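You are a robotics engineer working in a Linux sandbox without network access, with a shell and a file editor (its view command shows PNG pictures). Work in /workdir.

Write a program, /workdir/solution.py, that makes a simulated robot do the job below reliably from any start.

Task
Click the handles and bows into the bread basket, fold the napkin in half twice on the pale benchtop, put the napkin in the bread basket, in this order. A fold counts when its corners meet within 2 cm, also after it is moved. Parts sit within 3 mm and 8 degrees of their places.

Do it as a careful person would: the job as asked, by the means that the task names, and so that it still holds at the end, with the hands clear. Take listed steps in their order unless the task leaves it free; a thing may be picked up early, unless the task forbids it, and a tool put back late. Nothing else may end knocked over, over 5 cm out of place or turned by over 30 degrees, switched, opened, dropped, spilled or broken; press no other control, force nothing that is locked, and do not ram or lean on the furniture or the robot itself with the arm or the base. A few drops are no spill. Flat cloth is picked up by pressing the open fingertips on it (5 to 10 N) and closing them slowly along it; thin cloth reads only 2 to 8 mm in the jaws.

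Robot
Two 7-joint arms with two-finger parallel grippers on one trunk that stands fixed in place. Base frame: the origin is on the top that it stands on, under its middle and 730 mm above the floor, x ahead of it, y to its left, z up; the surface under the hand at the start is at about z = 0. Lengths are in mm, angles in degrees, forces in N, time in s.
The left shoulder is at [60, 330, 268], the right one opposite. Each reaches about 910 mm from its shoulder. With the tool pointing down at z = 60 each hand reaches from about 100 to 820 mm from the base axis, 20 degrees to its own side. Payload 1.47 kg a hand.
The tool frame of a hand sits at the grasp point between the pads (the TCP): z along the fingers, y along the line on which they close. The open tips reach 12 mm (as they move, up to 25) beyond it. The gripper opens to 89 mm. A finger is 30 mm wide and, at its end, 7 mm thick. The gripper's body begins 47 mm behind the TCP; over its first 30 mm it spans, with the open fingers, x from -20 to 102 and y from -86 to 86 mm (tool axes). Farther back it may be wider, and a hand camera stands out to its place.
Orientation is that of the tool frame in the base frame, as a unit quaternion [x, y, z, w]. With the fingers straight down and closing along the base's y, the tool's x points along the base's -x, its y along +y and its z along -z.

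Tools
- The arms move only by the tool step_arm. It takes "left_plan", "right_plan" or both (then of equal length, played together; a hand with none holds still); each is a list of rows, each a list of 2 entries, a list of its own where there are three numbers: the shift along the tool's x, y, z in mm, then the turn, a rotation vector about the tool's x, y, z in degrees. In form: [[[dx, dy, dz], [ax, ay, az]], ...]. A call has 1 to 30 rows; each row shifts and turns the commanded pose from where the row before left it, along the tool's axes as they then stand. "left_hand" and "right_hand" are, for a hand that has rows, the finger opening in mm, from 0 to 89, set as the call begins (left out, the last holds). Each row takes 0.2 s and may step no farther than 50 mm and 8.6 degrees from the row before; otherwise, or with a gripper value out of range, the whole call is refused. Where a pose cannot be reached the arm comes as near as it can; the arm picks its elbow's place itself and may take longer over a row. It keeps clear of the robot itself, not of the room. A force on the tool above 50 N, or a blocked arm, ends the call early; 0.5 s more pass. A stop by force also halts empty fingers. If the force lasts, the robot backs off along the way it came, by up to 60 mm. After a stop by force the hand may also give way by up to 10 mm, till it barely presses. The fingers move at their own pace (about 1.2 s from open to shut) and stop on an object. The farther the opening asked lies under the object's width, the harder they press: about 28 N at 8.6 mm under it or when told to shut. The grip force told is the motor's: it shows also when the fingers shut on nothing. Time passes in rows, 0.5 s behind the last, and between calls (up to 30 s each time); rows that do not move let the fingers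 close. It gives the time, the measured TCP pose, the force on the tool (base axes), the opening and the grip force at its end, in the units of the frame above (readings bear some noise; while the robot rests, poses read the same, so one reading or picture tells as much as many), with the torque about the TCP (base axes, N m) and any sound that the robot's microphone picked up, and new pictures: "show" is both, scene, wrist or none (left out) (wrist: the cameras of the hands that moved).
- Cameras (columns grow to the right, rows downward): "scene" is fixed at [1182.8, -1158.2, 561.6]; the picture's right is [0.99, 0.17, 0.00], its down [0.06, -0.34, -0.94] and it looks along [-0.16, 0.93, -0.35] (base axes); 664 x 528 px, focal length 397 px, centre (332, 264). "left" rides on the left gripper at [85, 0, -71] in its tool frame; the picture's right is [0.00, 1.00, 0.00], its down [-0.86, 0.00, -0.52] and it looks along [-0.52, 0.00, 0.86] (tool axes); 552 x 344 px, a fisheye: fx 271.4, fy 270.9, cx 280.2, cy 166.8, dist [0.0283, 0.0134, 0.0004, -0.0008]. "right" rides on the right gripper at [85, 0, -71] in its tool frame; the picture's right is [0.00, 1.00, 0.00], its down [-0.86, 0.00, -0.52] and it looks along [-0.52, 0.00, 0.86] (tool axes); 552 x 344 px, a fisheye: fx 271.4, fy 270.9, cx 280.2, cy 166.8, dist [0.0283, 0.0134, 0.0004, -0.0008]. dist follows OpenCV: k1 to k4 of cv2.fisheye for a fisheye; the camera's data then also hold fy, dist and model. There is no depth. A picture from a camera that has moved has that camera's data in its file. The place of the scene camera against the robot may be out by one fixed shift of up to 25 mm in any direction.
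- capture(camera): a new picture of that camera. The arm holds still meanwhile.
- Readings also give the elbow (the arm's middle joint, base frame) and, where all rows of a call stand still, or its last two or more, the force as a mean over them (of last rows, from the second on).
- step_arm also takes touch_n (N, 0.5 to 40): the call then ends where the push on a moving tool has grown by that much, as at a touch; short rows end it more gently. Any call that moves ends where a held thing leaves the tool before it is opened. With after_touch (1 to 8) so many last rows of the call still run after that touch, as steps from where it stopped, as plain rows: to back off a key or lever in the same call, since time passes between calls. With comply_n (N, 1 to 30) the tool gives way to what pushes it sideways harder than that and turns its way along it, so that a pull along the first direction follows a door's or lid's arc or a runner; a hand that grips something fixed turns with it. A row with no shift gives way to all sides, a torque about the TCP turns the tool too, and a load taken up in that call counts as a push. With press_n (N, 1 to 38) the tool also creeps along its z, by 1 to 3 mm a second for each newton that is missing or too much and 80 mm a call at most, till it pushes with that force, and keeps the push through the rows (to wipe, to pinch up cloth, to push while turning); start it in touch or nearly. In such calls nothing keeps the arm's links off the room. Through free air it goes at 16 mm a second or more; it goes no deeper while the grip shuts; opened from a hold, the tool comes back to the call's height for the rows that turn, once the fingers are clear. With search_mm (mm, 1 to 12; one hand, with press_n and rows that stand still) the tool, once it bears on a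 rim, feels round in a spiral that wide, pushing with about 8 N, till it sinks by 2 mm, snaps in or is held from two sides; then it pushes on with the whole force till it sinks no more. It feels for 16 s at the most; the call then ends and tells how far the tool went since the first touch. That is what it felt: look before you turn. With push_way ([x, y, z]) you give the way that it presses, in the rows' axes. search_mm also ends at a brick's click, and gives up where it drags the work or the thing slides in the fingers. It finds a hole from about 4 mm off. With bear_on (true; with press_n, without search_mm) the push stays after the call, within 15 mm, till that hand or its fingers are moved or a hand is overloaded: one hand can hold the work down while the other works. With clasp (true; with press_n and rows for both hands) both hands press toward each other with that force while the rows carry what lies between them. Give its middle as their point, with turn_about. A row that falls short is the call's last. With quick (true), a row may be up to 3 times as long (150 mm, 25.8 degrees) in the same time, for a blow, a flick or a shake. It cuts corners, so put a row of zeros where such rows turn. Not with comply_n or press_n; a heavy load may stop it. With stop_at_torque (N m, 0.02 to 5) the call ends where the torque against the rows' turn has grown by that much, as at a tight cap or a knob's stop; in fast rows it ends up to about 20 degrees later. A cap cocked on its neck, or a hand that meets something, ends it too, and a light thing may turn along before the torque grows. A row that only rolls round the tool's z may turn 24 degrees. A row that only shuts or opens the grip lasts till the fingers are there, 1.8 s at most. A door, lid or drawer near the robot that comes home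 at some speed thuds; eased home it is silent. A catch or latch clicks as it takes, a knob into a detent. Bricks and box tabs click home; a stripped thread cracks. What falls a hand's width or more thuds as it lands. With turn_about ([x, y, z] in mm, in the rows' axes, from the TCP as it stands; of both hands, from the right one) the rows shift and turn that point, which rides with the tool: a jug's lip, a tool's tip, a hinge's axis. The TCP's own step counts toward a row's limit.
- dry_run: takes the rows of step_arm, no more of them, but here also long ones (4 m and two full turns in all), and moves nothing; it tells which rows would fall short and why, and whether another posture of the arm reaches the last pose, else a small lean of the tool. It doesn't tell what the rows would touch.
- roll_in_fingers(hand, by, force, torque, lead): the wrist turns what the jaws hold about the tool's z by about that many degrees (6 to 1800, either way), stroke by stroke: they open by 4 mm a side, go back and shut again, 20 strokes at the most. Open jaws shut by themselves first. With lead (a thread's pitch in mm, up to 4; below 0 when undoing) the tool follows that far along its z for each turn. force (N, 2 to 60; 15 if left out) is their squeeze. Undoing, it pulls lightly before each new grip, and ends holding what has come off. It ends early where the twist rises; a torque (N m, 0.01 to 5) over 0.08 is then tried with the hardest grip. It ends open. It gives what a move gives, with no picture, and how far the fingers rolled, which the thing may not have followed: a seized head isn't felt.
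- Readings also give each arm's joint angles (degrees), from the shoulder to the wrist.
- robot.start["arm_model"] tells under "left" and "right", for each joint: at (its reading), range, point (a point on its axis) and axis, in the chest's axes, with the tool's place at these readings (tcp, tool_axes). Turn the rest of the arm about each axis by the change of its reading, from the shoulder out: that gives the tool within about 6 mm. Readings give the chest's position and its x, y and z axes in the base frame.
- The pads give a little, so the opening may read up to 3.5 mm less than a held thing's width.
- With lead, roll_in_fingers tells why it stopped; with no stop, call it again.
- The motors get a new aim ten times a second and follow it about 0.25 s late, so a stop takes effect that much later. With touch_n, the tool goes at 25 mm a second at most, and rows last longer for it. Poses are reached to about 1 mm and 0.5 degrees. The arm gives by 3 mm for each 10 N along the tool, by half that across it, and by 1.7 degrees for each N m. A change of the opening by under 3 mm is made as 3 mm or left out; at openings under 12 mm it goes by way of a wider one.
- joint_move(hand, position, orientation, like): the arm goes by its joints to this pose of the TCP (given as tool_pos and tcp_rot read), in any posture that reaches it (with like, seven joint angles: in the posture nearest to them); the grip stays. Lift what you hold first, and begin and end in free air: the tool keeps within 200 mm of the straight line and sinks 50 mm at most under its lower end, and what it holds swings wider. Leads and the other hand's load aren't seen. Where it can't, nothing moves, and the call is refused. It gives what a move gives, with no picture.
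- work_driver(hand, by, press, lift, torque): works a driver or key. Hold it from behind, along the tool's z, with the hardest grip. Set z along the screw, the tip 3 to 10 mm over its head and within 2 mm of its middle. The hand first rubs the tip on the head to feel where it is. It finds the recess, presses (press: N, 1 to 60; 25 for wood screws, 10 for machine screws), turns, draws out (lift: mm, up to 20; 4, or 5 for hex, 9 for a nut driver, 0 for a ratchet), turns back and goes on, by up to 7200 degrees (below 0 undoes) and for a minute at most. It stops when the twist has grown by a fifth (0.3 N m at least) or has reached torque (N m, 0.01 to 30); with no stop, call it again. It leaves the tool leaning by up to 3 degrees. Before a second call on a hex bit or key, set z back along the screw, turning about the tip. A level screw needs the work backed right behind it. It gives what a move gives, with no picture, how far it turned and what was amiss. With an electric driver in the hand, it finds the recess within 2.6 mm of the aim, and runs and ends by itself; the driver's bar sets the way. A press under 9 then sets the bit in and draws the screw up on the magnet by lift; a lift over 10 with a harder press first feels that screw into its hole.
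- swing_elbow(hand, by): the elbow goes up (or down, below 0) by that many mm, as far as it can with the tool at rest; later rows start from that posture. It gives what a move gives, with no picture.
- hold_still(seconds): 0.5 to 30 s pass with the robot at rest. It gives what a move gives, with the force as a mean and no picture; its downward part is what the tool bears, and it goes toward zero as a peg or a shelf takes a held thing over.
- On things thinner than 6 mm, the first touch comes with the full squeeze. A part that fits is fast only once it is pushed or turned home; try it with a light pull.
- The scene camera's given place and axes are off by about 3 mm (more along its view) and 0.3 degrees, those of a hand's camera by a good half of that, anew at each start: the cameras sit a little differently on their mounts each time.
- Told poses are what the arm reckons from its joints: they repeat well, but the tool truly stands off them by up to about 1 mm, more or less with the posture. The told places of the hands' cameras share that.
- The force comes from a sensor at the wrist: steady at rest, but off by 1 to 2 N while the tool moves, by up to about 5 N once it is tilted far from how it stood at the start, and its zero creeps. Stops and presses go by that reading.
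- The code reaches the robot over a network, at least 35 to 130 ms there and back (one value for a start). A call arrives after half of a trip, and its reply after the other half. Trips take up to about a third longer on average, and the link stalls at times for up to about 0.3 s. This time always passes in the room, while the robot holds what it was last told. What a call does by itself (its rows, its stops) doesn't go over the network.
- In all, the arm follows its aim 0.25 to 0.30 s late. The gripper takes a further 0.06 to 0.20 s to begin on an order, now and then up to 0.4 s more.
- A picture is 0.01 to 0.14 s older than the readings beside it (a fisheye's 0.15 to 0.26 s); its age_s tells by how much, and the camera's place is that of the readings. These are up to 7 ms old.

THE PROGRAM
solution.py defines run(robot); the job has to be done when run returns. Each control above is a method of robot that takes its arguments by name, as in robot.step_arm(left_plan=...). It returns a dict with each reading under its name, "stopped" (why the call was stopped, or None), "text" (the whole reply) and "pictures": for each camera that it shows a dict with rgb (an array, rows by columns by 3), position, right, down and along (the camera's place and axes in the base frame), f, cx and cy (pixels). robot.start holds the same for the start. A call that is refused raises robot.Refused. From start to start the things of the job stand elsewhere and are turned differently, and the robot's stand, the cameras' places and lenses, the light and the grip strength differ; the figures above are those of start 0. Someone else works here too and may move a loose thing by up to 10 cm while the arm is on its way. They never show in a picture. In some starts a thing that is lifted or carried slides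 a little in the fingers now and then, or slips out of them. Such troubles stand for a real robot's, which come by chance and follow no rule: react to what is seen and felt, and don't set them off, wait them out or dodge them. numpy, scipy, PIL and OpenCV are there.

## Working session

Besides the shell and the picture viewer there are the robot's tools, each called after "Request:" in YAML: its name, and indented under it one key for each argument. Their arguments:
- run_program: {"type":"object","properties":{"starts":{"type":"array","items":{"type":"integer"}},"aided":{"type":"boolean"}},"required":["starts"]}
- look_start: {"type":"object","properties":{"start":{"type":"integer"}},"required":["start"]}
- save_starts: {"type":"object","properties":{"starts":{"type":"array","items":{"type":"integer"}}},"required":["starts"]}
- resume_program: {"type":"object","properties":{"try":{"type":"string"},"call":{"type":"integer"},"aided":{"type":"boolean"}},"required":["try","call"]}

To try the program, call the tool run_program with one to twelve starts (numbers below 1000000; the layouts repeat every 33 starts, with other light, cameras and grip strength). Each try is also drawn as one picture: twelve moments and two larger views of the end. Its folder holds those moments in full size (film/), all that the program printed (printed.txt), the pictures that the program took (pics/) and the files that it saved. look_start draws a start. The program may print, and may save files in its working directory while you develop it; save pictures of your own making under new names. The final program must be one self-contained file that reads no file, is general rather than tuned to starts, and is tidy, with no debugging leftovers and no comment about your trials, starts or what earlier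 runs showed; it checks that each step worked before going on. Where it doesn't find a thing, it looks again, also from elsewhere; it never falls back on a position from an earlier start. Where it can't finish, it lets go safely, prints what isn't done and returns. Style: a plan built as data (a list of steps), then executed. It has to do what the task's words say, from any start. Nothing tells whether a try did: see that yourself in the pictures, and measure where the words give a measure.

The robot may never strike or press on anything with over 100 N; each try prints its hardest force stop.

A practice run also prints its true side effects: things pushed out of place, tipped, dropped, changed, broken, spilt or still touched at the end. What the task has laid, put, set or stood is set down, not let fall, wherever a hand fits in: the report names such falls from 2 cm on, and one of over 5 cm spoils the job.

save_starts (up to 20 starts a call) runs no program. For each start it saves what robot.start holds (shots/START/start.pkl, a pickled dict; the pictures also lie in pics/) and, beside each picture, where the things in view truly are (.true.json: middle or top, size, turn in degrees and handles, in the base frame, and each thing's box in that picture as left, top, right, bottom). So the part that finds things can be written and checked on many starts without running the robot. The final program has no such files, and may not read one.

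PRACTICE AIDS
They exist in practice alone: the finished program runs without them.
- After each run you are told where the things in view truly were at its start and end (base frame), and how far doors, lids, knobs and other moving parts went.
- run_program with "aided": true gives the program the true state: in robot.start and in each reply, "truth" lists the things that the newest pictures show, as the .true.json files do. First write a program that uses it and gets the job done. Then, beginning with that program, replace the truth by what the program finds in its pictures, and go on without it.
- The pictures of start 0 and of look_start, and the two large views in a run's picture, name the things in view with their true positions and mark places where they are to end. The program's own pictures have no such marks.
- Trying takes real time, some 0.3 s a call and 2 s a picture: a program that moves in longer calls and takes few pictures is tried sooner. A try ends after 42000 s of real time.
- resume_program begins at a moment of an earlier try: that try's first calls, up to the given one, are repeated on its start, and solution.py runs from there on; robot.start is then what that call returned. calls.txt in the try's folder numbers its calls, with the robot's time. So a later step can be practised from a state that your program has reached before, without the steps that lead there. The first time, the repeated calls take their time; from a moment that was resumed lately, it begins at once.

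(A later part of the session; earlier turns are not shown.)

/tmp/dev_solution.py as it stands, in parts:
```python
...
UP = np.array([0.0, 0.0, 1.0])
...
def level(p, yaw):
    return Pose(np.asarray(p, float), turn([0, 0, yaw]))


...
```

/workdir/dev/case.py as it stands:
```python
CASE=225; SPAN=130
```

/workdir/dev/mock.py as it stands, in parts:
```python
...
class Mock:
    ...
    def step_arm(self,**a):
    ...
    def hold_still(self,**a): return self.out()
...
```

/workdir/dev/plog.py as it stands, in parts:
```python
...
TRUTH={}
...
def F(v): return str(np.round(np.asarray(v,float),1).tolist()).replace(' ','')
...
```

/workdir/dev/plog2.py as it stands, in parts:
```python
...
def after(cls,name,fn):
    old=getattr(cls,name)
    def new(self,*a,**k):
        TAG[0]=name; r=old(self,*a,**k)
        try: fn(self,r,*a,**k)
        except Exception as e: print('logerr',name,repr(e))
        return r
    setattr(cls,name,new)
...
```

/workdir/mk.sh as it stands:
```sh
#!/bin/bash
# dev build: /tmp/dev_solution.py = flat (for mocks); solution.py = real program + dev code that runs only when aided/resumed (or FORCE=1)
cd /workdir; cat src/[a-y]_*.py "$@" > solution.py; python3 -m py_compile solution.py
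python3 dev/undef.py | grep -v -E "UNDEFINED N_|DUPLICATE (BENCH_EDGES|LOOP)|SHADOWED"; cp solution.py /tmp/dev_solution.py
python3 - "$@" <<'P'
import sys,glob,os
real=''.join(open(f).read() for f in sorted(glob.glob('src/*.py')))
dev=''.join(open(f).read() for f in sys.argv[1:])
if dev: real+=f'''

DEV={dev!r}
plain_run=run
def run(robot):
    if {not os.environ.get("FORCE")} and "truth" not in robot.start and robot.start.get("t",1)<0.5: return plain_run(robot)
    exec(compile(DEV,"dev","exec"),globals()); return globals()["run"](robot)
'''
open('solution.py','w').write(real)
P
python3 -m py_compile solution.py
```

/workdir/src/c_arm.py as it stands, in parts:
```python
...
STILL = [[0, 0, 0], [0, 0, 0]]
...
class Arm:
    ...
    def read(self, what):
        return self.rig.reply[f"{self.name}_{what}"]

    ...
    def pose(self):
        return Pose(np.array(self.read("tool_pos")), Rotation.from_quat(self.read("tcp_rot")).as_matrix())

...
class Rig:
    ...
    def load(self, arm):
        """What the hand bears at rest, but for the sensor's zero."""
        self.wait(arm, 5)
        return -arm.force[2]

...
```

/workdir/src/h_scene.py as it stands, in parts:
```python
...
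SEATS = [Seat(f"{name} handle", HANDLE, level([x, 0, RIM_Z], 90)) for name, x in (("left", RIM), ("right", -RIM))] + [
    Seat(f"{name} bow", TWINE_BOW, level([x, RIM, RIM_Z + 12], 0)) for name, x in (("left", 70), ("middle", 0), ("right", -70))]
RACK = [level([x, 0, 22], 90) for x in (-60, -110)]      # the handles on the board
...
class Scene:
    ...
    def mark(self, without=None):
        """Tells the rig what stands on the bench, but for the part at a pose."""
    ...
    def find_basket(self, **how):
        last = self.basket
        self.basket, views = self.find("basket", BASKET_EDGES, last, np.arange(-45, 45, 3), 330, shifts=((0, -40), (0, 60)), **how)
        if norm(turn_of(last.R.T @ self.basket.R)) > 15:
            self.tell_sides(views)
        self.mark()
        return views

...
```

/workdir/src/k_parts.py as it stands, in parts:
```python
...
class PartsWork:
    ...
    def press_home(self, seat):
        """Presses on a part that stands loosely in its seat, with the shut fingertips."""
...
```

```bash
cd /workdir && cat src/a_head.py src/c_arm.py src/x_steps.py src/z_run.py; cat dev/r26.py
```

```text
"""Clicks the handles and bows into the bread basket, folds the napkin twice and lays it in.

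Lengths are in mm, angles in degrees, forces in N; places are in the robot's base frame.
"""
import contextlib
import functools
import itertools
import time
from typing import Callable, NamedTuple

import cv2
import numpy as np
from scipy import cluster, ndimage, optimize
from scipy.spatial.transform import Rotation

# ---------------------------------------------------------------- arms

STILL = [[0, 0, 0], [0, 0, 0]]
PATIENCE = 36000          # the time by the clock after which nothing is tried anew
WIDE = 89                 # the full opening
EMPTY = 0.6               # jaws that read less hold nothing
WRIST = 247               # from the TCP back to the wrist's last bend
TRAVEL_Z = 190            # height of the TCP above which nothing on the bench is in the way
LOW_TRAVEL_Z = 150        # the same where the arm can't get that high
BENCH_DEPTH = 800
WALL_GAP = 90             # what joints keep from the wall behind the bench
CLUTTER = 560, 360        # the depth from which, and the height up to which, they keep off what stands along that wall
SIGHT = 18                # how far the middle of a hand's clear view leans from the fingers' way
PARK_YAW = {"left": -15, "right": 200}      # from the bench's length
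DETOURS = [(0, 0), (25, 0), (-25, 0), (0, -20), (50, 0), (-50, 0)]      # of the first two joints, where the straight way isn't free
POST = np.array([[0, 0, 30, 55], [0, 0, 100, 55]] + [[-0.27 * z, 0, 100 + z, 45] for z in range(75, 500, 75)])
HAND = np.array([[0, 0, -110, 42], [0, 45, -65, 25], [0, -45, -65, 25], [78, 0, -80, 38], [0, 0, 0, 25]])


def between(*poses):
    """The poses with others put in between, so that no step is long."""
    steps = [poses[0]]
    for a, b in zip(poses, poses[1:]):
        spin = turn_of(a.R.T @ b.R)
        count = int(max(norm(b.p - a.p) / 130, norm(spin) / 50)) + 1
        steps += [Pose(a.p + (b.p - a.p) * i / count, a.R @ turn(spin * i / count)) for i in range(1, count)] + [b]
    return steps


def gap(balls, others):
    """The least room between two sets of balls, given as rows of x, y, z and radius."""
    return (norm(balls[:, None, :3] - others[:, :3]) - balls[:, None, 3] - others[:, 3]).min()


def cylinder(radius, *heights):
    return np.array([radius * way(angle) + z * UP for angle in range(0, 360, 30) for z in heights])


def in_a_row(*shifts):
    return [(shift, 0) for shift in shifts]


def tip_depth(opening):
    """How far the fingertips reach beyond the TCP."""
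    return float(np.interp(opening, [0, 15, 30, 45, 55, 70, 89], [24.6, 25.4, 25, 23.7, 22.1, 18.9, 12.6]))


@functools.cache
def hand_points(opening):
    """Points on the hand's outside in the tool frame, from the fingertips back to the wrist."""
    half, tip = opening / 2, tip_depth(opening)
    edge = [(15, half, tip), (15, half + 7.5, tip), (15, half + 7.5, tip - 8), (15, half + 8, tip - 16), (15, half + 9, tip - 26),
            (15, half + 12, tip - 37), (15, half + 19, tip - 46), (15, half + 28, tip - 58),
            (20, 56 + opening / 3, -47), (20, 25, -47), (20, 56 + opening / 3, -80)]
    fingers = [(x * a, y * b, z) for x, y, z in edge for a in (-1, -0.5, 0, 0.5, 1) for b in (-1, 1)]
    camera = [(x, y, z) for x in (45, 60, 75, 90, 102) for y in (-22, 0, 22) for z in (-47, -90)]
    return np.vstack([fingers, camera, cylinder(42, -100, -125, -150, -175, -200)])


class Box(NamedTuple):
    pose: Pose
    half: tuple

    def distance(self, points):
        beyond = np.abs(self.pose.to_own(points)) - self.half
        return norm(np.maximum(beyond, 0)) + np.minimum(beyond.max(-1), 0)


def room(pose, opening, boxes):
    """How far the hand keeps from some boxes."""
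    points = pose.to_base(hand_points(opening))
    return min((box.distance(points).min() for box in boxes if apart(box.pose.p, pose.p) < 400), default=np.inf)


class Arm:
    """The readings and the kinematics of one arm."""

    def __init__(self, rig, name, model, chest):
        self.rig, self.name, self.side = rig, name, 1 if name == "left" else -1
        self.parked = self.stays = False      # stays: it holds something where it is while the other arm works
        self.hang = 0                         # how far what it holds reaches below the fingertips
        self.mount = level([0, 0, 0], 0)      # where its camera truly sits, in the camera's told frame
        self.rest, self.limits = np.radians(model["at"]), np.radians(model["range"])
        self.points, self.axes = chest.to_base(model["point"]), unit(model["axis"]) @ chest.R.T
        self.tool = chest.carrying(Pose(model["tcp"], Rotation.from_matrix(np.transpose(model["tool_axes"])).as_matrix()))
        self.base, self.sense = at_height(self.points[0], 0), np.sign(self.axes[0, 2])

    def read(self, what):
        return self.rig.reply[f"{self.name}_{what}"]

    @property
    def pose(self):
        return Pose(np.array(self.read("tool_pos")), Rotation.from_quat(self.read("tcp_rot")).as_matrix())

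    @property
    def opening(self):
        return self.read("opening")

    @property
    def joints(self):
        return np.radians(self.read("joint angles"))

    @property
    def force(self):
        return np.array(self.rig.reply.get(f"{self.name}_mean force") or self.read("ft_force"))

    def chain(self, q):
        """The tool's pose and the joints' points and axes at these joint angles (radians)."""
        R, t, points, axes = np.eye(3), np.zeros(3), np.empty((7, 3)), np.empty((7, 3))
        for i, vector in enumerate(self.axes * (q - self.rest)[:, None]):
            points[i], axes[i] = R @ self.points[i] + t, R @ self.axes[i]
            R = R @ cv2.Rodrigues(vector)[0]
            t = points[i] - R @ self.points[i]
        return Pose(t, R).carrying(self.tool), points, axes

    def balls(self, q):
        """Balls that stand for the arm, from its foot to its hand."""
        tool, points, _ = self.chain(q)
        shoulder, elbow, wrist = points[1], points[3], points[4]
        centres = [self.base + 40 * UP, self.base + 150 * UP, shoulder, (shoulder + elbow) / 2, elbow,
                   (2 * elbow + wrist) / 3, (elbow + 2 * wrist) / 3, wrist, points[6], *tool.to_base(HAND[:, :3])]
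        return np.c_[centres, [78, 78, 100, 125, 110, 55, 55, 55, 55, *HAND[:, 3]]]

    def solve(self, pose, q):
        """The joint angles that lead from q to a pose; None where it is out of reach that way."""
        low, high = self.limits[:, 0] + 0.1, self.limits[:, 1] - 0.1
        low[3] = 0.72
        for _ in range(20):
            tool, points, axes = self.chain(q)
            error = np.r_[pose.p - tool.p, 200 * cv2.Rodrigues(pose.R @ tool.R.T)[0].ravel()]
            if np.abs(error).max() < 1:
                return q
            ease = np.array([1, 1, 0.3, 1, 1, 1, 1])
            for _ in range(2):
                J = np.vstack([np.cross(axes, tool.p - points).T, 200 * axes.T]) * ease
                step = ease * (J.T @ np.linalg.solve(J @ J.T + 100 * np.eye(6), error))
                ease = ease * ~((q <= low) & (step < 0) | (q >= high) & (step > 0))
            q = np.clip(q + step / max(1, np.abs(step).max() / 0.6), low, high)
        return None

    def seeds(self, pose):
        """Rough postures for a pose, elbow up: the wrist as usual and, close by, turned over."""
        wrist = pose.p - WRIST * pose.R[:, 2] - self.base
        roll = heading(wrist) - heading(pose.R[:, 1]) - 90
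        yield np.radians([self.sense * heading(wrist), 5, 0, 105, 0, 65, self.sense * wrap(roll)])
        for side in (1, -1) if norm(wrist[:2]) < 300 else ():
            yield np.radians([self.sense * heading(wrist), -20, 0, 150, 160 * side, -50,
                              self.sense * wrap(roll + 180) + 15 * side])

    def posture(self, *poses):
        """The strain of going through these poses in the easiest posture, and the joint angles at each."""
        best = np.inf, None
        for q in self.seeds(poses[0]):
            path, stops, least = [], [], 50
            for pose in between(*poses):
                q = self.solve(pose, q)
                least = min(least, -np.inf if q is None else self.rig.leeway(self, q))
                if least < 0:
                    break
                path.append(q)
                stops += [q] * any(pose is given for given in poses)
            else:
                _, lift, swivel, elbow, twist, wrist, roll = np.degrees(path).T
                strain = ((np.minimum(0, lift + 45) / 15) ** 2 + (swivel / 50) ** 2 + ((elbow - 100) / 52) ** 4 + (twist / 100) ** 2
                          + (np.maximum(0, 35 - abs(wrist)) / 15) ** 2 + (roll / 135) ** 4).max() + ((50 - least) / 13) ** 2
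                strain += self.rig.flip_cost * (wrist[0] < 0)
                if strain < best[0]:
                    best = strain, stops
        return best

    def strain(self, *poses):
        return self.posture(*poses)[0]

    def above(self, *poses):
        """The pose in free air from which the hand comes down to these poses."""
        overs = [poses[0].lifted_to(max(poses[0].p[2], z)) for z in (TRAVEL_Z + self.hang, TRAVEL_Z, LOW_TRAVEL_Z)]
        return next((over for over in overs if np.isfinite(self.strain(over, *poses))), overs[-1])

    def easiest(self, p, yaw):
        """The pose at a place with the tips leant outward or inward as far as eases the arm."""
        across = np.cross(unit(at_height(p, 0) - self.base), UP)
        poses = {lean: Pose(p, turn(lean * across) @ pointing(yaw)) for lean in (0, 14, 28, 42, -14, -28)}
        return poses[min(poses, key=lambda lean: self.strain(poses[lean]) + (lean / 25) ** 2)]


class Rig:
    """Moves the two arms and keeps the newest readings."""

    def __init__(self, robot):
        self.robot, self.reply, self.bench = robot, robot.start, None
        self.began = time.time()
        self.boxes, self.snapped = [], False      # what stands on the bench; whether a click has been heard
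        self.looks, self.vain_looks = [], []      # the targets and headings of this try's looks, and of those of failed tries
        self.flip_cost = 0                        # of turning a wrist over, which takes room from the other hand
        self.losses = []                          # the places under the hands when things left them, the latest first
        chest = Pose(np.array(robot.start["chest position"]), np.transpose(robot.start["chest axes"]))
        self.arms = [Arm(self, name, robot.start["arm_model"][name], chest) for name in ("left", "right")]

    @property
    def fell_short(self):
        return "hand out of reach" in self.reply["text"]

    @property
    def is_late(self):
        return time.time() > self.began + PATIENCE

    def other(self, arm):
        return self.arms[1 - self.arms.index(arm)]

    def call(self, control, **args):
        try:
            self.reply = getattr(self.robot, control)(**args)
        except self.robot.Refused as refusal:
            raise Setback(f"{control} was refused: {refusal}") from None
        self.snapped |= "heard: snap" in self.reply["text"]
        if "left the tool" in str(self.reply["stopped"]):
            self.losses[:0] = [at_height(arm.pose.p, 0) for arm in self.arms if not arm.parked]
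        return self.reply

    def clearance(self, arm, q):
        """How far a posture keeps from the other arm as that stands."""
        other = self.other(arm)
        return gap(arm.balls(q)[2:], other.balls(other.joints)[2:])

    def leeway(self, arm, q):
        """How far a posture keeps from the other arm's foot; below zero also where it would touch anything else."""
        balls = arm.balls(q)
        _, depth, z = self.bench.to_own(balls[4:, :3]).T
        if depth.max() > BENCH_DEPTH - WALL_GAP or ((depth > CLUTTER[0]) & (z < CLUTTER[1])).any():
            return -1
        low = balls[4:9][balls[4:9, 2] - balls[4:9, 3] < 110]
        if len(low) and min([(low[:, 2] - low[:, 3]).min()] + [(box.distance(low[:, :3]) - low[:, 3]).min() for box in self.boxes]) < 15:
            return -1
        other = self.other(arm)
        if other.stays and self.clearance(arm, q) < 10:
            return -1
        if gap(balls[4:], POST) < 0 or gap(balls[7:], balls[:3]) < -10:
            return -1
        return gap(balls[4:], balls[:3] + np.r_[other.base - arm.base, 0])

    def strain(self, paths):
        """The strain of taking one arm or both along their poses, in step."""
        total, shapes = 0, []
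        for arm, poses in paths.items():
            strain, stops = arm.posture(*poses)
            if stops is None:
                return np.inf
            total += strain
            shapes.append([arm.balls(q) for q in stops + [(a + b) / 2 for a, b in zip(stops, stops[1:])]])
        least = min(map(gap, *shapes)) if len(shapes) == 2 else np.inf
        return total + (max(0, 25 - least) / 15) ** 2 if least > -5 else np.inf

    def rows(self, paths, stride, swing):
        """The rows that take each arm along its poses, all arms in step."""
        plans = {arm: [] for arm in paths}
        now = {arm: arm.pose for arm in paths}
        for goals in zip(*paths.values()):
            legs = {arm: (goal.p - now[arm].p, turn_of(now[arm].R.T @ goal.R)) for arm, goal in zip(paths, goals)}
            count = max(int(max(norm(shift) / stride, norm(spin) / swing)) + 1 for shift, spin in legs.values())
            for (arm, (shift, spin)), goal in zip(legs.items(), goals):
                for i in range(count):
                    own = shift @ now[arm].R @ turn(spin * i / count)
                    plans[arm].append([(own / count).tolist(), (spin / count).tolist()])
                now[arm] = goal
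        return plans

    def play(self, plans, opening=None, **options):
        """Runs rows; tells why they were stopped, if they were."""
        for first in range(0, max(map(len, plans.values())), 30):
            args = {f"{arm.name}_plan": rows[first:first + 30] for arm, rows in plans.items()}
            if opening is not None:
                args.update({f"{arm.name}_hand": float(opening) for arm in plans})
            for arm in plans:
                arm.parked = False
            if self.call("step_arm", **args, **options)["stopped"] or self.fell_short:
                break
        return self.reply["stopped"]

    def glide_all(self, paths, stride=35, swing=8, **options):
        plans = self.rows(paths, stride, swing)
        return self.play({arm: rows + [STILL] for arm, rows in plans.items()}, **options)

    def glide(self, arm, *poses, **options):
        return self.glide_all({arm: poses}, **options)

    def reach(self, arm, *poses, **options):
        """Glides through free air and makes sure that the tool arrives."""
        stopped = self.glide(arm, *poses, **options)
        if not stopped and norm(arm.pose.p - poses[-1].p) > 1.2:
            stopped = self.glide(arm, poses[-1])
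        if stopped or norm(arm.pose.p - poses[-1].p) > 5:
            raise Setback(f"the {arm.name} hand did not get to its place: {stopped or 'out of reach'}")

    def wait(self, arm, rows=1, **options):
        return self.play({arm: [STILL] * rows}, **options)

    def load(self, arm):
        """What the hand bears at rest, but for the sensor's zero."""
        self.wait(arm, 5)
        return -arm.force[2]

    def can_glide(self, paths):
        plans = self.rows(paths, 4000, 360)
        text = self.robot.dry_run(**{f"{arm.name}_plan": rows for arm, rows in plans.items()})["text"]
        return "fall short" not in text

    def rise(self, arm):
        """Takes the hand straight up, clear of all that stands on the bench."""
        if arm.pose.p[2] < LOW_TRAVEL_Z - 5:
            self.glide(arm, arm.above(arm.pose))

    def swing_to(self, arm, pose, *onward):
        """Goes by the joints to a pose in free air, in a posture that suits the onward poses too."""
        stops = arm.posture(pose, *onward)[1]
        if stops is None or self.clearance(arm, stops[0]) < min(-10, self.clearance(arm, arm.joints)):
            raise Setback(f"the {arm.name} hand can't reach {pose.p.round()}")
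        self.rise(arm)
        if self.sags(arm, stops[0]):
            self.glide(arm, arm.pose.shifted(100 * UP))
        arm.parked = False
        if arm.opening > EMPTY and arm.read("gripper_force") > 5:
            self.swing_in(arm, stops[0])
        for _ in range(6):
            if self.swing(arm, pose, stops[0]) or not any(self.swing(arm, arm.chain(q)[0], q) for q in self.stopovers(arm, stops[0])):
                break
        if norm(arm.pose.p - pose.p) > 10:
            raise Setback(f"the {arm.name} arm finds no way to {pose.p.round()}")

    def sags(self, arm, q):
        """Whether the hand, going to a posture by the joints, would sink onto something on the bench."""
        rooms = [room(arm.chain(step)[0], round(arm.opening), self.boxes) for step in np.linspace(arm.joints, q, 24)]
        return min(rooms) < min(12, rooms[0], rooms[-1])

    def swing(self, arm, pose, q):
        """One move by the joints; tells whether the way was free and the robot took it on."""
        if min(self.clearance(arm, step) for step in np.linspace(arm.joints, q, 12)[1:]) < min(-10, self.clearance(arm, arm.joints)):
            return False
        if self.sags(arm, q):
            return False
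        try:
            self.call("joint_move", hand=arm.name, position=pose.p.tolist(),
                      orientation=Rotation.from_matrix(pose.R).as_quat().tolist(), like=np.degrees(q).tolist())
        except Setback:
            return False
        if self.reply["stopped"]:
            raise Setback(f"the {arm.name} arm was held up: {self.reply['stopped']}")
        return True

    def swing_in(self, arm, goal):
        """Goes part of the way to a goal inside the arc that leads there, so that nothing is carried along the bench's edge."""
        q = min(np.linspace(arm.joints, goal, 9)[2:-2], key=lambda q: self.bench.to_own(arm.chain(q)[0].p)[1])
        tool = arm.chain(q)[0]
        for short in np.array([220, 180, 140]) - self.bench.to_own(tool.p)[1]:
            pose = tool.shifted(short * self.bench.R[:, 1])
            stop = arm.solve(pose, q) if short > 40 and apart(tool.p, arm.pose.p) > 60 else None
            if stop is not None and self.leeway(arm, stop) > 20 and self.swing(arm, pose, stop):
                return

    def stopovers(self, arm, goal):
        """Yields postures, safe to go to, on the way to a goal; first those from which the rest of the way is free too."""
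        start = arm.joints
        least = min(0, self.clearance(arm, start), self.clearance(arm, goal) - 1)

        def free(a, b):
            return np.abs(b - a).max() > 0.2 and all(self.leeway(arm, q) > 0 and arm.chain(q)[0].p[2] > LOW_TRAVEL_Z - 10
                                                     and self.clearance(arm, q) > least for q in np.linspace(a, b, 9)[1:])

        partway = [start + share * (goal - start) * np.isin(range(7), joints)
                   for joints, share in itertools.product(([5], [4, 6], [0, 1, 2, 3], range(7)), (1, 0.5))]
        aside = [q + np.radians(np.pad(detour, (0, 5))) for detour in DETOURS for q in partway]
        aside.sort(key=lambda q: max(arm.chain(q)[0].p[2], 2 * TRAVEL_Z))
        yield from (q for q in aside if free(start, q) and free(q, goal))
        yield from (q for q in partway if free(start, q))

    def park(self, arm):
        """Swings the arm out along the bench, away from the work."""
        if not arm.parked and not arm.stays:
            yaw = heading(self.bench.R[:, 0]) + PARK_YAW[arm.name]
            pose = Pose(arm.base + 590 * way(yaw) + 280 * UP, pointing(yaw + 180))
            try:
                self.swing_to(arm, pose)
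            except Setback:
                self.draw_apart()
                self.swing_to(arm, pose)
            arm.parked = True

    def draw_apart(self):
        """Glides each free hand a little way up and off the other arm."""
        for arm in self.arms:
            poses = [arm.pose.shifted(130 * way(yaw) + 50 * UP) for yaw in range(0, 360, 45)]
            ends = [(pose, arm.solve(pose, arm.joints)) for pose in poses if not arm.stays and not arm.parked]
            for _, pose in cheapest((-self.clearance(arm, q), pose) for pose, q in ends if q is not None and self.leeway(arm, q) > 0)[:1]:
                self.rise(arm)
                self.glide(arm, pose.lifted_to(max(pose.p[2], arm.pose.p[2])))

    def travel(self, arm, *poses):
        """Brings the hand over the first of some poses, at a height where it touches nothing."""
        self.park(self.other(arm))
        self.swing_to(arm, arm.above(*poses), *poses)

    def try_travel(self, arm, *poses, onward=()):
        """Travels, if the arm can and then also gets through the poses; tells whether it did."""
        try:
            self.park(self.other(arm))
            stays, self.other(arm).stays = self.other(arm).stays, False
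            try:
                self.swing_to(arm, arm.above(*poses), *poses, *onward)
            finally:
                self.other(arm).stays = stays
        except Setback:
            return False
        return self.can_glide({arm: poses})

    def begin_try(self, again):
        """After a setback, things are looked at from other sides than before."""
        self.looks, self.vain_looks = [], (self.vain_looks + self.looks) * again

    def see(self, arm):
        return View(self.robot.capture(camera=arm.name)["pictures"][arm.name], arm.opening, arm.mount)

    def look(self, target, distance, shifts=((0, 0),), arms=None, yaws=range(0, 360, 30)):
        """Views of a target from the easiest pose, with the camera shifted sideways and ahead by each of some amounts."""
        options = []
        for arm, yaw, slant in itertools.product(arms or self.arms, yaws, (0, 15, 30, 45)):
            R = pointing(yaw, slant - SIGHT)
            eye = target + distance * (np.cos(np.radians(slant)) * UP - np.sin(np.radians(slant)) * way(yaw))
            poses = [Pose(eye - R @ CAMERA.p + aside * R[:, 1] + ahead * way(yaw), R) for aside, ahead in shifts]
            if min(room(pose, 0, self.boxes) for pose in poses) < 20:
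                continue
            moving = 0.3 * (arm.parked and not self.other(arm).parked) + norm(turn_of(arm.pose.R.T @ R)) / 600
            stale = sum(apart(p, target) < 40 and abs(wrap(yaw - tried)) < 50 for p, tried in self.vain_looks)
            options.append((arm.strain(*poses) + (slant / 22) ** 2 + moving + 3 * stale, arm, yaw, poses))
        for _, arm, yaw, poses in cheapest(options)[:6]:
            with contextlib.suppress(Setback):
                self.travel(arm, *poses)
                self.looks.append((target, yaw))
                views = []
                for pose in poses:
                    self.reach(arm, pose, opening=0)
                    views.append(self.see(arm))
                return views
        raise Setback(f"no hand can look at {target.round()}")


# ---------------------------------------------------------------- the plan

class Step(NamedTuple):
    goal: str
    work: Callable        # does the step
    check: Callable       # raises Setback if the result isn't right
    recover: Callable     # frees the hands after a setback
    tries: int
    back: int = 0         # how many steps to go back after a setback


def make_plan(scene, parts, napkin):
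    return [
        Step("find the things on the bench", scene.survey, scene.check_found, parts.let_go, tries=3),
        *[Step(f"click in the {seat.name}", functools.partial(parts.click_in, seat),
               functools.partial(parts.check_clicked, seat), parts.recover, tries=16) for seat in SEATS],
        Step("make room for the napkin", parts.draw_basket_home, parts.check_room, parts.let_go, tries=6),
        Step("spread the napkin", napkin.spread, napkin.check_spread, napkin.put_down, tries=30),
        Step("fold the napkin in half", napkin.fold_once, napkin.check_strip, napkin.put_down, tries=15, back=1),
        Step("fold it in half again", napkin.fold_again, napkin.check_square, napkin.put_down, tries=15, back=2),
        Step("lay it in the basket", napkin.put_in_basket, napkin.check_in_basket, napkin.put_down, tries=8, back=3),
    ]


def execute(rig, plan):
    """Works through the steps; gives those that remain undone."""
    index, setbacks = 0, [0] * len(plan)
    while index < len(plan):
        step = plan[index]
        rig.begin_try(again=setbacks[index] > 0)
        try:
            step.work()
            step.check()
            print(f"done: {step.goal}")
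            index += 1
        except (Setback, ValueError, IndexError) as setback:      # the last two where a picture shows nothing of use
            print(f"setback ({step.goal}): {setback}")
            with contextlib.suppress(Setback):
                step.recover()
            setbacks[index] += 1
            if setbacks[index] >= step.tries or rig.is_late:
                break
            index -= step.back
    return plan[index:]


def run(robot):
    scene = Scene(Rig(robot))
    parts, napkin = PartsWork(scene), NapkinWork(scene)
    undone = execute(scene.rig, make_plan(scene, parts, napkin))
    if undone:
        with contextlib.suppress(Setback):
            parts.let_go()
        print("not done: " + "; ".join(step.goal for step in undone))
after(Rig,'load',lambda R,r,arm:print('   load %.2f'%r,arm.force,arm.opening))
after(PartsWork,'draw_basket_home',lambda W,r:print('   basket home?',T(W),I(W.scene.basket.p),round(heading(W.scene.basket.R[:,0])),err('bread basket',W.scene.basket)))
after(Scene,'tell_sides',lambda S,r,v:print('   sides',err('bread basket',S.basket)))
_lh=leaning_handle
def leaning_handle(v,b):
    h,s=_lh(v,b); print('   leaning %.2f'%s,herr(h)); return h,s
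@logged
def run(robot):
    import traceback
    t0=robot.start['t']; robot.start.setdefault('arm_model',MODEL); r=robot.hold_still(seconds=0.5); r.pop('pictures',None); robot.start.update(r)
    rig=Rig(robot); rig.bench=level([559,36,0],135); sc=Scene(rig); W=PartsWork(sc); plan=make_plan(sc,W,NapkinWork(sc))
    sc.home=sc.basket=level([187,103,0],135); sc.heap=Box(level([340,-190,0],135),(60,150,40)); LIMIT[0]=t0+SPAN
    if CASE==225:
        sc.board=level([666,-320,0],131); sc.racked=[RACK[1]]; sc.mark(); W.leave_standing(sc.basket.carrying(SEATS[0].place)); steps=plan[1:2]
    elif CASE==2250:
        sc.board=level([666,-320,0],131); sc.racked=[RACK[1]]; sc.mark(); W.draw_basket_home(); W.laid=[sc.basket.carrying(SEATS[0].place).p]; steps=plan[1:2]
    else:
        sc.board=level([692,-304,0],131); sc.racked=[]; sc.filled=[SEATS[0]]; sc.mark(); rig.losses=[np.array([200,190,0.])]; steps=plan[2:3]
    try: execute(rig,steps); report(sc)
    except TimeoutError: print('PARTS TIMEOUT')
```

```bash
cd /workdir && ls runs/140_start225 && sed -n 60,104p runs/140_start225/calls.txt | cut -c1-260; cat runs/140_start225/printed.txt | head -20; grep -rhoE "heard: [a-z ,]+" runs/*/log.txt runs/*/calls.txt 2>/dev/null | sort | uniq -c
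```

```text
calls.txt
film
film.png
pics
printed.txt
solution.py
60 117.2 s joint_move
61 119.7 s joint_move
62 125.7 s joint_move
63 128.0 s joint_move
64 128.1 s dry_run
65 130.3 s step_arm
66 131.4 s step_arm
67 132.7 s step_arm
68 133.7 s step_arm
69 135.6 s step_arm
70 136.8 s step_arm
71 138.3 s step_arm
72 139.6 s step_arm
73 141.0 s step_arm
74 142.2 s step_arm
75 143.7 s step_arm
76 144.9 s step_arm
77 147.0 s step_arm
78 148.3 s step_arm
79 149.7 s step_arm
80 151.1 s step_arm
81 152.9 s step_arm
82 155.6 s step_arm
83 157.4 s step_arm
84 158.8 s step_arm
85 160.3 s step_arm
86 161.8 s step_arm
87 165.5 s joint_move
88 166.5 s step_arm
89 166.6 s capture
90 168.1 s step_arm
91 168.2 s capture
92 174.5 s joint_move
93 174.6 s dry_run
94 175.6 s step_arm
95 177.1 s step_arm
96 178.2 s step_arm
97 180.6 s step_arm
98 183.3 s step_arm
99 184.9 s step_arm
100 186.6 s step_arm
101 193.3 s joint_move
102 195.9 s joint_move
103 196.0 s dry_run
104 197.2 s step_arm
done: find the things on the bench
setback (click in the left handle): the left handle has not clicked
setback (click in the left handle): the handle has slipped
setback (click in the left handle): the left handle does not go into its holes
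setback (click in the left handle): the handle has swung in the fingers
setback (click in the left handle): the fingers missed the handle
setback (click in the left handle): the handle has swung in the fingers
setback (click in the left handle): no grip is found for the left handle
setback (click in the left handle): the handle has swung in the fingers
setback (click in the left handle): no grip is found for the left handle
setback (click in the left handle): the handle has swung in the fingers
setback (click in the left handle): the handle has swung in the fingers
setback (click in the left handle): the handle has swung in the fingers
setback (click in the left handle): no grip is found for the left handle
setback (click in the left handle): the handle has swung in the fingers
setback (click in the left handle): no grip is found for the left handle
setback (click in the left handle): the handle has swung in the fingers
not done: click in the left handle; click in the right handle; click in the left bow; click in the middle bow; click in the right bow; spread the napkin; fold the napkin in half; fold it in half again; lay it in the basket
      2 heard: snap
```

```bash
cd /workdir && cat runs/142_*/log.txt | cut -c1-250 | head -80; cat dev/plog.py | head -80
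```

```text
   load -0.03 [-0.1  0.1  0. ] 73.6
   load 3.24 [-0.3  0.  -3.2] 10.8
   load 2.85 [-0.2  0.7 -2.9] 10.8
   load 3.00 [-0.2  0.2 -3. ] 10.8
   load 3.24 [ 0.2  0.1 -3.2] 10.8
setback (click in the left handle): the handle jams in the rim
   leaning 0.71 t9(0) d[-1.0,3.5,-5.5] y3 at[101,182,68]
   leaning 0.79 t11(0) d[-2.6,0.7,-3.5] y-2 at[101,182,68]
   fallen 230 t11(0) d[-2.6,0.7,-3.5] y-2 at[101,182,68]
   load -0.67 [-0.6 -0.3  0.7] 34.0
PARTS TIMEOUT
cpu 23
# ---- dev logging for real-scene runs
import sys
TRUTH={}
def _see(self,arm):
    r=self.robot.capture(camera=arm.name); self.truth=r.get('truth') or []; self.pic=r['pictures'][arm.name]
    for n in {t['name'] for t in self.truth}: TRUTH[n]=[t for t in self.truth if t['name']==n]
    LOG.append(dict(tag=TAG[0],pic=self.pic,truth=self.truth,t=self.reply['t'],bench=tuple(self.bench) if self.bench else None,o=arm.opening,arm=arm.name,tool=tuple(arm.pose),mount=tuple(arm.mount)))
    return View(self.pic,arm.opening,arm.mount)
Rig.see=_see; TAG=['']; OUT={}
def I(v): return str(np.round(v).astype(int).tolist()).replace(' ','')
def F(v): return str(np.round(np.asarray(v,float),1).tolist()).replace(' ','')
def err(name,pose,period=360):
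    ts=[t for t in TRUTH.get(name,[]) if 'centre' in t]
    if not ts: return '?'
    t=min(ts,key=lambda t:apart(t['centre'],pose.p)); return F(pose.to_own(t['centre'])[:2])+'y%.1f'%wrap(t['yaw']-heading(pose.R[:,0]),period)
def berr(b):
    ts=TRUTH.get('twine bow',[])
    if not ts: return '?'
    c=b.to_base([0,0,-9.5]); t=min(ts,key=lambda t:norm(t['centre']-c))
    return 't%.0f(%d) d%s y%.0f'%(tilt(b.R[:,2]),t['tilt'],F(t['centre']-c),wrap(t['yaw']-heading(b.R[:,0]),180))
CALLS=[]
class Recorder:
    def __init__(self,robot): self.robot,self.start,self.Refused=robot,robot.start,robot.Refused
    def __getattr__(self,name):
        def f(**a):
            try: r=getattr(self.robot,name)(**a)
            except self.Refused as e: CALLS.append((name,a,str(e))); raise
            CALLS.append((name,a,r)); return r
        return f
def logged(fn):
    def run(robot):
        out=sys.stdout; sys.stdout=open('log.txt','w',buffering=1); t0=time.process_time()
        for t in robot.start.get('truth') or []: TRUTH.setdefault(t['name'],[]).append(t)
        try: guarded(fn)(Recorder(robot))
        finally:
            print('cpu %.0f'%(time.process_time()-t0)); pickle.dump(LOG,open('log.pkl','wb')); pickle.dump(OUT,open('out.pkl','wb')); pickle.dump((robot.start,CALLS),open('calls.pkl','wb')); sys.stdout=out
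    return run
```

```bash
cd /workdir && cat dev/plog2.py | head -40; python3 - <<'P'
import re
s=open('dev/r26.py').read()
s=s.replace("    elif CASE==2250:","""    elif CASE==2251:
        sc.board=level([666,-320,0],131); sc.racked=[RACK[1]]; sc.filled=[SEATS[0]]; sc.mark()
        after(Rig,'wait',lambda R,r,arm,*a,**k:print('   wait',k,arm.name,F(arm.pose.p),F(arm.pose.R[:,2]*100),F(arm.force),R.reply['text'][-200:] if 'heard' in R.reply['text'] else ''))
        W.press_home(SEATS[0]); print('snapped',rig.snapped); sc.find_basket(); print(TRUTH.get('rope handle'),TRUTH.keys()); return
    elif CASE==2250:""")
open('dev/r26.py','w').write(s)
P
echo "CASE=2251; SPAN=130" > dev/case.py; ./mk.sh dev/dbg.py dev/plog.py dev/plog2.py dev/case.py dev/r26.py; grep -n "def after" -A8 dev/*.py | head -30
```

```text
def lam(P): return tilt(-P.R[:,2])*np.sign(-P.R[2,0])
def after(cls,name,fn):
    old=getattr(cls,name)
    def new(self,*a,**k):
        TAG[0]=name; r=old(self,*a,**k)
        try: fn(self,r,*a,**k)
        except Exception as e: print('logerr',name,repr(e))
        return r
    setattr(cls,name,new)
def T(W): return '%.0f'%W.rig.reply['t']
def herr(h):
    ts=TRUTH.get('rope handle',[]); c=h.to_base([0,0,21.5]); t=min(ts,key=lambda t:norm(t['centre']-c))
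    return 't%.0f(%d) d%s y%.0f at%s'%(tilt(h.R[:,2]),t['tilt'],F(t['centre']-c),wrap(t['yaw']+90-heading(h.R[:,0]),180),I(t['centre']))
def gname(g): return [k for k in ('BY_TOP','BY_FOOT','BY_LOOPS','BY_STEM','BY_ROPE') if globals()[k] is g][0][3:].lower()
after(PartsWork,'take',lambda W,part,parts,seat,wider=0:print(' ',T(W),'take',gname(W.grip),W.arm.name[0],'l%.0f'%lam(W.arm.pose),'hold',I([W.held.to_base(W.grip.point)[0],24-W.held.to_base(W.grip.point)[2]]),'o',W.arm.opening,berr(part) if W.kind is not HANDLE else herr(part) if W.grip is not BY_TOP else '','firm'*int(W.firm)))
_m=PartsWork.measure
def measure(W):
    h=W.held; TAG[0]='measure'; _m(W)
    try:
        if W.grip is BY_LOOPS: LOG[-1].update(prior=tuple(h),held=tuple(W.held)); print('   measure',F(W.held.p-h.p),berr(W.arm.pose.carrying(W.held)),'firm'*int(W.firm))
    except Exception as e: print('logerr measure',repr(e))
PartsWork.measure=measure
after(PartsWork,'approach',lambda W,r,arm,pose,back,**k:print('    approach l%.0f short %.1f'%(lam(pose),r),'t%.0f'%tilt(arm.pose.carrying(W.held).R[:,2]) if W.arm else '') if abs(r)>1.5 or 'beyond' in k else None)
after(PartsWork,'lay',lambda W,r,*st:print('   laid',W.laid and I(W.rig.bench.to_own(W.laid[0])[:2])))
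_f=PartsWork.feel_in
def feel_in(W,pose,seat):
    g=W.rig.glide; Z=[]; axes=(W.scene.basket.R@seat.place.R).T[:2]
    def glide(arm,*p,**k):
        r=g(arm,*p,**k)
        if k.get('touch_n')==4: Z.append(np.r_[axes@(arm.pose.p-pose.p),arm.pose.p[2]-pose.p[2]])
        return r
    W.rig.glide=glide
    try: return _f(W,pose,seat)
    finally:
        del W.rig.glide; OUT.setdefault('dabs',[]).append((seat.name,Z))
        try: print('   dabs',T(W),len(Z),' '.join(F(z) for z in Z[:2]+Z[2:][-3:]),'o',W.arm.opening,'basket',err('bread basket',W.scene.basket))
        except Exception as e: print('logerr dabs',repr(e))
PartsWork.feel_in=feel_in
after(PartsWork,'press',lambda W,r,arm,*p:print('   pressed',p[-1],T(W),W.rig.snapped,'dz %.1f'%(arm.pose.carrying(W.held).p[2]-46) if W.arm else 'z %.0f'%arm.pose.p[2]))
def tyaw(b):
checked
dev/p2.py:2:def after(cls,name,fn):
dev/p2.py-3-    old=getattr(cls,name)
dev/p2.py-4-    def new(self,*a,**k):
dev/p2.py-5-        TAG[0]=name; r=old(self,*a,**k)
dev/p2.py-6-        try: fn(self,r,*a,**k)
dev/p2.py-7-        except Exception as e: print('logerr',name,repr(e))
dev/p2.py-8-        return r
dev/p2.py-9-    setattr(cls,name,new)
dev/p2.py-10-def T(W): return '%.0f'%W.rig.reply['t']
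--
dev/plog2.py:2:def after(cls,name,fn):
dev/plog2.py-3-    old=getattr(cls,name)
dev/plog2.py-4-    def new(self,*a,**k):
dev/plog2.py-5-        TAG[0]=name; r=old(self,*a,**k)
dev/plog2.py-6-        try: fn(self,r,*a,**k)
dev/plog2.py-7-        except Exception as e: print('logerr',name,repr(e))
dev/plog2.py-8-        return r
dev/plog2.py-9-    setattr(cls,name,new)
dev/plog2.py-10-def T(W): return '%.0f'%W.rig.reply['t']
```

Request:
resume_program:
  try: "140_start225"
  call: 100
  aided: true

```text
start 225: the program ran to its end; ended at 215 s after 23 calls; force stops 0; side effects: none; picture: runs/143_start225/film.png
truly, at the start (base frame, mm): rope handle middle [730.0, -409.0, 44.0], turned 126.0 degrees; rope handle middle [701.0, -369.0, 44.0], turned 126.0 degrees; twine bow middle [634.0, -337.0, 25.0], turned 126.0 degrees; twine bow middle [715.0, -253.0, 9.0], turned -23.0 degrees; twine bow middle [581.0, -264.0, 25.0], turned 126.0 degrees; napkin middle [329.0, -184.0, 12.0], its own corners [[473.0, -160.0, 1.0], [416.0, -185.0, 1.0], [160.0, -193.0, 2.0], [349.0, -244.0, 1.0]], 29% lying open; pale benchtop top [276.0, -247.0, 0.0], turned 135.0 degrees; bread basket top [187.0, 103.0, 5.0], turned 135.0 degrees; wound flower pot middle [283.0, -657.0, 38.0], turned 135.0 degrees
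truly, at the end (base frame, mm): rope handle middle [730.0, -409.0, 44.0], turned 126.0 degrees; rope handle middle [109.0, 172.0, 68.0], turned 136.0 degrees; twine bow middle [634.0, -337.0, 25.0], turned 126.0 degrees; twine bow middle [715.0, -253.0, 9.0], turned -23.0 degrees; twine bow middle [581.0, -264.0, 25.0], turned 126.0 degrees; napkin middle [329.0, -184.0, 12.0], its own corners [[473.0, -160.0, 1.0], [416.0, -185.0, 1.0], [160.0, -193.0, 2.0], [349.0, -244.0, 1.0]], 29% lying open; pale benchtop top [276.0, -247.0, 0.0], turned 135.0 degrees; bread basket top [193.0, 91.0, 5.0], turned 136.0 degrees; bread basket middle [193.0, 91.0, 23.0], turned 136.0 degrees; dyed twine ball middle [-283.0, -7.0, 31.0], turned -5.0 degrees; winder base middle [-184.0, -191.0, 37.0], turned 135.0 degrees
```

```bash
cd /workdir; cat runs/143_*/log.txt | cut -c1-900
```

```text
    approach l14 short -1.2 
   wait {'press_n': 22, 'comply_n': 2, 'push_way': [0.1493062321686428, 0.18610066004127132, 0.9711200715502726]} right [103.7,178.8,124.9] [3.9,23.2,-97.2] [-0.1,-3.7,18.6] 
   wait {'press_n': 38, 'comply_n': 2, 'push_way': [0.1493062321686428, 0.18610066004127132, 0.9711200715502726]} right [102.9,178.8,124.3] [7.4,22.7,-97.1] [-1.0,-2.5,35.6] 
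   wait {'press_n': 38, 'comply_n': 2, 'push_way': [0.1493062321686428, 0.18610066004127132, 0.9711200715502726]} right [102.4,179.3,124.1] [9.5,20.4,-97.4] [-2.1,1.7,37.4] 
   wait {'press_n': 2, 'comply_n': 1, 'push_way': [0.1493062321686428, 0.18610066004127132, 0.9711200715502726]} right [102.7,174.3,124.4] [9.3,16.9,-98.1] [-0.2,5.0,11.8] 
   pressed 38 208 False z 124
snapped False
[{'name': 'rope handle', 'centre': [730.0, -409.0, 44.0], 'size': [14.0, 94.0, 65.0], 'yaw': 126.0, 'tilt': 0, 'foot_top_z': [11.0, 76.0]}, {'name': 'rope handle', 'centre': [109.0, 172.0, 68.0], 'size': [14.0, 94.0, 65.0], 'yaw': 136.0, 'tilt': 0, 'foot_top_z': [35.0, 100.0]}] dict_keys(['rope handle', 'twine bow', 'napkin', 'pale benchtop', 'bread basket', 'winder base', 'dyed twine ball'])
cpu 2
```

```bash
cd /workdir && python3 - <<'P'
import pickle,glob,re,collections,os
c=collections.Counter(); z=collections.Counter()
fs=sorted(glob.glob('runs/*/calls.pkl'),key=os.path.getsize)
print(len(fs))
import time; t=time.time()
ex={}
for f in fs:
    if time.time()-t>25: break
    try: start,calls=pickle.load(open(f,'rb'))
    except Exception as e: continue
    for n,a,r in calls:
        if isinstance(r,dict):
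            for m in re.findall(r'.*(?:heard|snap|click|sound).*',r.get('text','')):
                k=(n,re.sub(r'[\d.]+','#',m)[:150]); c[k]+=1; ex[k]=m
            for tr in r.get('truth') or []:
                if tr['name']=='rope handle' and tr.get('tilt',0)<3 and tr['centre'][2]>55 and tr['centre'][2]<80: z[tuple(tr['foot_top_z'])]+=1
for k,v in c.most_common(20): print(v,k)
print(z.most_common())
start,calls=pickle.load(open('runs/143_start225/calls.pkl','rb'))
print(start['text'])
for n,a,r in calls:
    if 'press_n' in a or 'touch_n' in a: print(n,{k:v for k,v in a.items() if 'plan' not in k and 'way' not in k},r['stopped'],r['text'][:200].replace('\n',' | '))
P
```

```text
64
165 ('step_arm', 'heard: snap')
11 ('joint_move', 'heard: thud')
4 ('step_arm', 'heard: thud')
1 ('joint_move', 'heard: thud, thud')
[((35.0, 100.0), 76146), ((36.0, 102.0), 157), ((46.0, 112.0), 132), ((46.0, 111.0), 50), ((31.0, 97.0), 46), ((44.0, 110.0), 30), ((39.0, 105.0), 27), ((35.0, 101.0), 15), ((45.0, 111.0), 14), ((31.0, 96.0), 13), ((45.0, 112.0), 12), ((38.0, 104.0), 10), ((43.0, 112.0), 10), ((39.0, 104.0), 8), ((40.0, 106.0), 8), ((32.0, 98.0), 7), ((32.0, 97.0), 6), ((44.0, 111.0), 5), ((44.0, 113.0), 4), ((45.0, 113.0), 4), ((45.0, 110.0), 4), ((38.0, 105.0), 3), ((46.0, 113.0), 3), ((36.0, 101.0), 2), ((44.0, 109.0), 2), ((39.0, 106.0), 2), ((39.0, 108.0), 2), ((40.0, 107.0), 1), ((39.0, 107.0), 1), ((30.0, 96.0), 1), ((40.0, 105.0), 1), ((40.0, 109.0), 1)]
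t: 184.2
left_tool_pos: [-238.3, 839.0, 279.8]
left_tcp_rot: [0.496, 0.869, -0.003, 0.0]
left_ft_force: [-0.1, 0.5, 0.6]
left_mean force: [-0.14, 0.58, 0.5]
left_moment: [-0.07, -0.02, -0.01]
left_opening: 0.0
left_gripper_force: 22.8
left_joint angles: [-117.8, 23.2, -3.3, 77.9, 1.0, 79.1, -0.4]
left_elbow: [-18.9, 473.0, 517.1]
right_tool_pos: [95.0, 192.4, 183.8]
right_tcp_rot: [0.919, -0.375, -0.036, -0.115]
right_ft_force: [0.1, 0.0, 0.1]
right_mean force: [0.04, 0.05, -0.05]
right_moment: [0.0, 0.01, -0.01]
right_opening: 0.0
right_gripper_force: 23.2
right_joint angles: [70.5, 4.3, 15.9, 124.1, -2.4, 37.9, 132.4]
right_elbow: [71.0, -256.9, 556.0]
chest position: [0.0, -0.1, 268.0]
chest axes: [[1.0, 0.0, 0.0], [0.0, 1.0, 0.0], [0.0, 0.0, 1.0]]
step_arm {'touch_n': 6} None t: 194.8 | left_tool_pos: [-234.8, 841.1, 279.9] | left_tcp_rot: [0.499, 0.866, -0.003, 0.0] | left_ft_force: [-0.2, 0.7, 0.3] | left_moment: [-0.1, -0.04, -0.01] | left_opening: 0.0 | left_gripper_force: 22.6 | le
step_arm {'touch_n': 3} stopped in row 9 (right hand): the force on the tool changed by as much as was asked; the commanded pose now lies on the row's line, as far along as the tool got t: 198.4 | left_tool_pos: [-234.8, 841.1, 279.9] | left_tcp_rot: [0.499, 0.866, -0.003, 0.0] | left_ft_force: [-0.2, 0.6, 0.3] | left_moment: [-0.09, -0.04, -0.01] | left_opening: 0.0 | left_gripper_force: 22.5 | l
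step_arm {'press_n': 22, 'comply_n': 2} None t: 201.1 | left_tool_pos: [-234.9, 841.1, 280.0] | left_tcp_rot: [0.499, 0.866, -0.003, -0.001] | left_ft_force: [-0.1, 0.4, 0.2] | left_mean force: [-0.16, 0.57, 0.17] | left_moment: [-0.06, -0.02, -0.01] | left
step_arm {'press_n': 38, 'comply_n': 2} None t: 203.7 | left_tool_pos: [-234.9, 841.0, 280.0] | left_tcp_rot: [0.499, 0.866, -0.003, -0.001] | left_ft_force: [-0.2, 0.7, 0.0] | left_mean force: [-0.2, 0.55, 0.16] | left_moment: [-0.12, -0.04, -0.01] | left_
step_arm {'press_n': 38, 'comply_n': 2} None t: 206.7 | left_tool_pos: [-234.9, 841.0, 280.0] | left_tcp_rot: [0.499, 0.866, -0.003, -0.001] | left_ft_force: [-0.1, 0.5, -0.1] | left_mean force: [-0.19, 0.52, 0.16] | left_moment: [-0.08, -0.02, -0.01] | lef
step_arm {'press_n': 2, 'comply_n': 1} None t: 208.4 | left_tool_pos: [-234.9, 841.1, 279.9] | left_tcp_rot: [0.499, 0.866, -0.003, 0.0] | left_ft_force: [-0.3, 0.7, 0.2] | left_mean force: [-0.19, 0.5, 0.18] | left_moment: [-0.11, -0.05, -0.01] | left_ope
```

```bash
cd /workdir && cat > dev/r27.py <<'P'
def run(robot):
    def show(tag,r):
        print(tag,r.get('stopped'),[l for l in r['text'].splitlines() if not l.startswith(('left_','chest','right_joint','right_elbow'))],[t['foot_top_z'] for t in r.get('truth') or [] if t['name']=='rope handle'])
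    show('start',robot.start)
    show('cap',robot.capture(camera='right'))
    r=robot.hold_still(seconds=0.5); show('hold',r)
    R=Rotation.from_quat(r['right_tcp_rot']).as_matrix(); down=(-UP@R).tolist()
    show('ease',robot.step_arm(right_plan=[STILL]*5,press_n=2,comply_n=1,push_way=down))
    show('cap',robot.capture(camera='right'))
    show('open',robot.step_arm(right_plan=[STILL]*2,right_hand=34))
    show('cap',robot.capture(camera='right'))
P
./mk.sh dev/r27.py
```

```text
checked
```

Request:
resume_program:
  try: "140_start225"
  call: 82
  aided: true

```text
start 225: the program ran to its end; ended at 157 s after 6 calls; force stops 0; side effects: none; picture: runs/144_start225/film.png
truly, at the start (base frame, mm): rope handle middle [730.0, -409.0, 44.0], turned 126.0 degrees; rope handle middle [701.0, -369.0, 44.0], turned 126.0 degrees; twine bow middle [634.0, -337.0, 25.0], turned 126.0 degrees; twine bow middle [715.0, -253.0, 9.0], turned -23.0 degrees; twine bow middle [581.0, -264.0, 25.0], turned 126.0 degrees; napkin middle [329.0, -184.0, 12.0], its own corners [[473.0, -160.0, 1.0], [416.0, -185.0, 1.0], [160.0, -193.0, 2.0], [349.0, -244.0, 1.0]], 29% lying open; pale benchtop top [276.0, -247.0, 0.0], turned 135.0 degrees; bread basket top [187.0, 103.0, 5.0], turned 135.0 degrees; wound flower pot middle [283.0, -657.0, 38.0], turned 135.0 degrees
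truly, at the end (base frame, mm): rope handle middle [730.0, -409.0, 44.0], turned 126.0 degrees; rope handle middle [102.0, 181.0, 68.0], turned 136.0 degrees; twine bow middle [634.0, -337.0, 25.0], turned 126.0 degrees; twine bow middle [715.0, -253.0, 9.0], turned -23.0 degrees; twine bow middle [581.0, -264.0, 25.0], turned 126.0 degrees; napkin middle [329.0, -184.0, 12.0], its own corners [[473.0, -160.0, 1.0], [416.0, -185.0, 1.0], [160.0, -193.0, 2.0], [349.0, -244.0, 1.0]], 29% lying open; pale benchtop top [276.0, -247.0, 0.0], turned 135.0 degrees; bread basket top [187.0, 99.0, 5.0], turned 136.0 degrees; bread basket middle [187.0, 99.0, 23.0], turned 136.0 degrees; dyed twine ball middle [-283.0, -7.0, 31.0], turned -5.0 degrees
start None ['t: 152.8', 'right_tool_pos: [98.4, 179.8, 102.7]', 'right_tcp_rot: [-0.359, 0.864, 0.137, 0.325]', 'right_ft_force: [0.6, -4.5, 22.8]', 'right_mean force: [-0.69, -5.19, 17.47]', 'right_moment: [0.0, 0.02, -0.06]', 'right_opening: 10.8', 'right_gripper_force: 28.3', "right joints allow a turn about the tool's z of: [230.0, -110.0]", 'heard: snap'] [[11.0, 76.0], [35.0, 101.0]]
cap None ['taken'] [[11.0, 76.0], [35.0, 101.0]]
hold None ['t: 154.0', 'right_tool_pos: [98.3, 179.8, 102.7]', 'right_tcp_rot: [-0.359, 0.864, 0.137, 0.326]', 'right_ft_force: [0.6, -4.5, 23.0]', 'right_mean force: [0.61, -4.52, 22.88]', 'right_moment: [0.0, 0.01, -0.06]', 'right_opening: 10.8', 'right_gripper_force: 27.9'] [[11.0, 76.0], [35.0, 101.0]]
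ease None ['t: 155.7', 'right_tool_pos: [98.1, 176.8, 102.8]', 'right_tcp_rot: [-0.361, 0.863, 0.138, 0.326]', 'right_ft_force: [0.3, 1.2, 3.4]', 'right_mean force: [0.18, 2.16, 5.47]', 'right_moment: [-0.09, 0.0, 0.18]', 'right_opening: 10.8', 'right_gripper_force: 27.7', "right joints allow a turn about the tool's z of: [230.0, -110.0]"] [[11.0, 76.0], [35.0, 100.0]]
cap None ['taken'] [[11.0, 76.0], [35.0, 100.0]]
open None ['t: 157.3', 'right_tool_pos: [98.4, 175.9, 100.7]', 'right_tcp_rot: [-0.362, 0.863, 0.139, 0.325]', 'right_ft_force: [0.2, 0.3, 0.1]', 'right_mean force: [0.16, 0.41, 0.73]', 'right_moment: [-0.02, 0.01, -0.04]', 'right_opening: 34.0', 'right_gripper_force: 0.1', "right joints allow a turn about the tool's z of: [230.0, -110.0]"] [[11.0, 76.0], [35.0, 100.0]]
cap None ['taken'] [[11.0, 76.0], [35.0, 100.0]]
```

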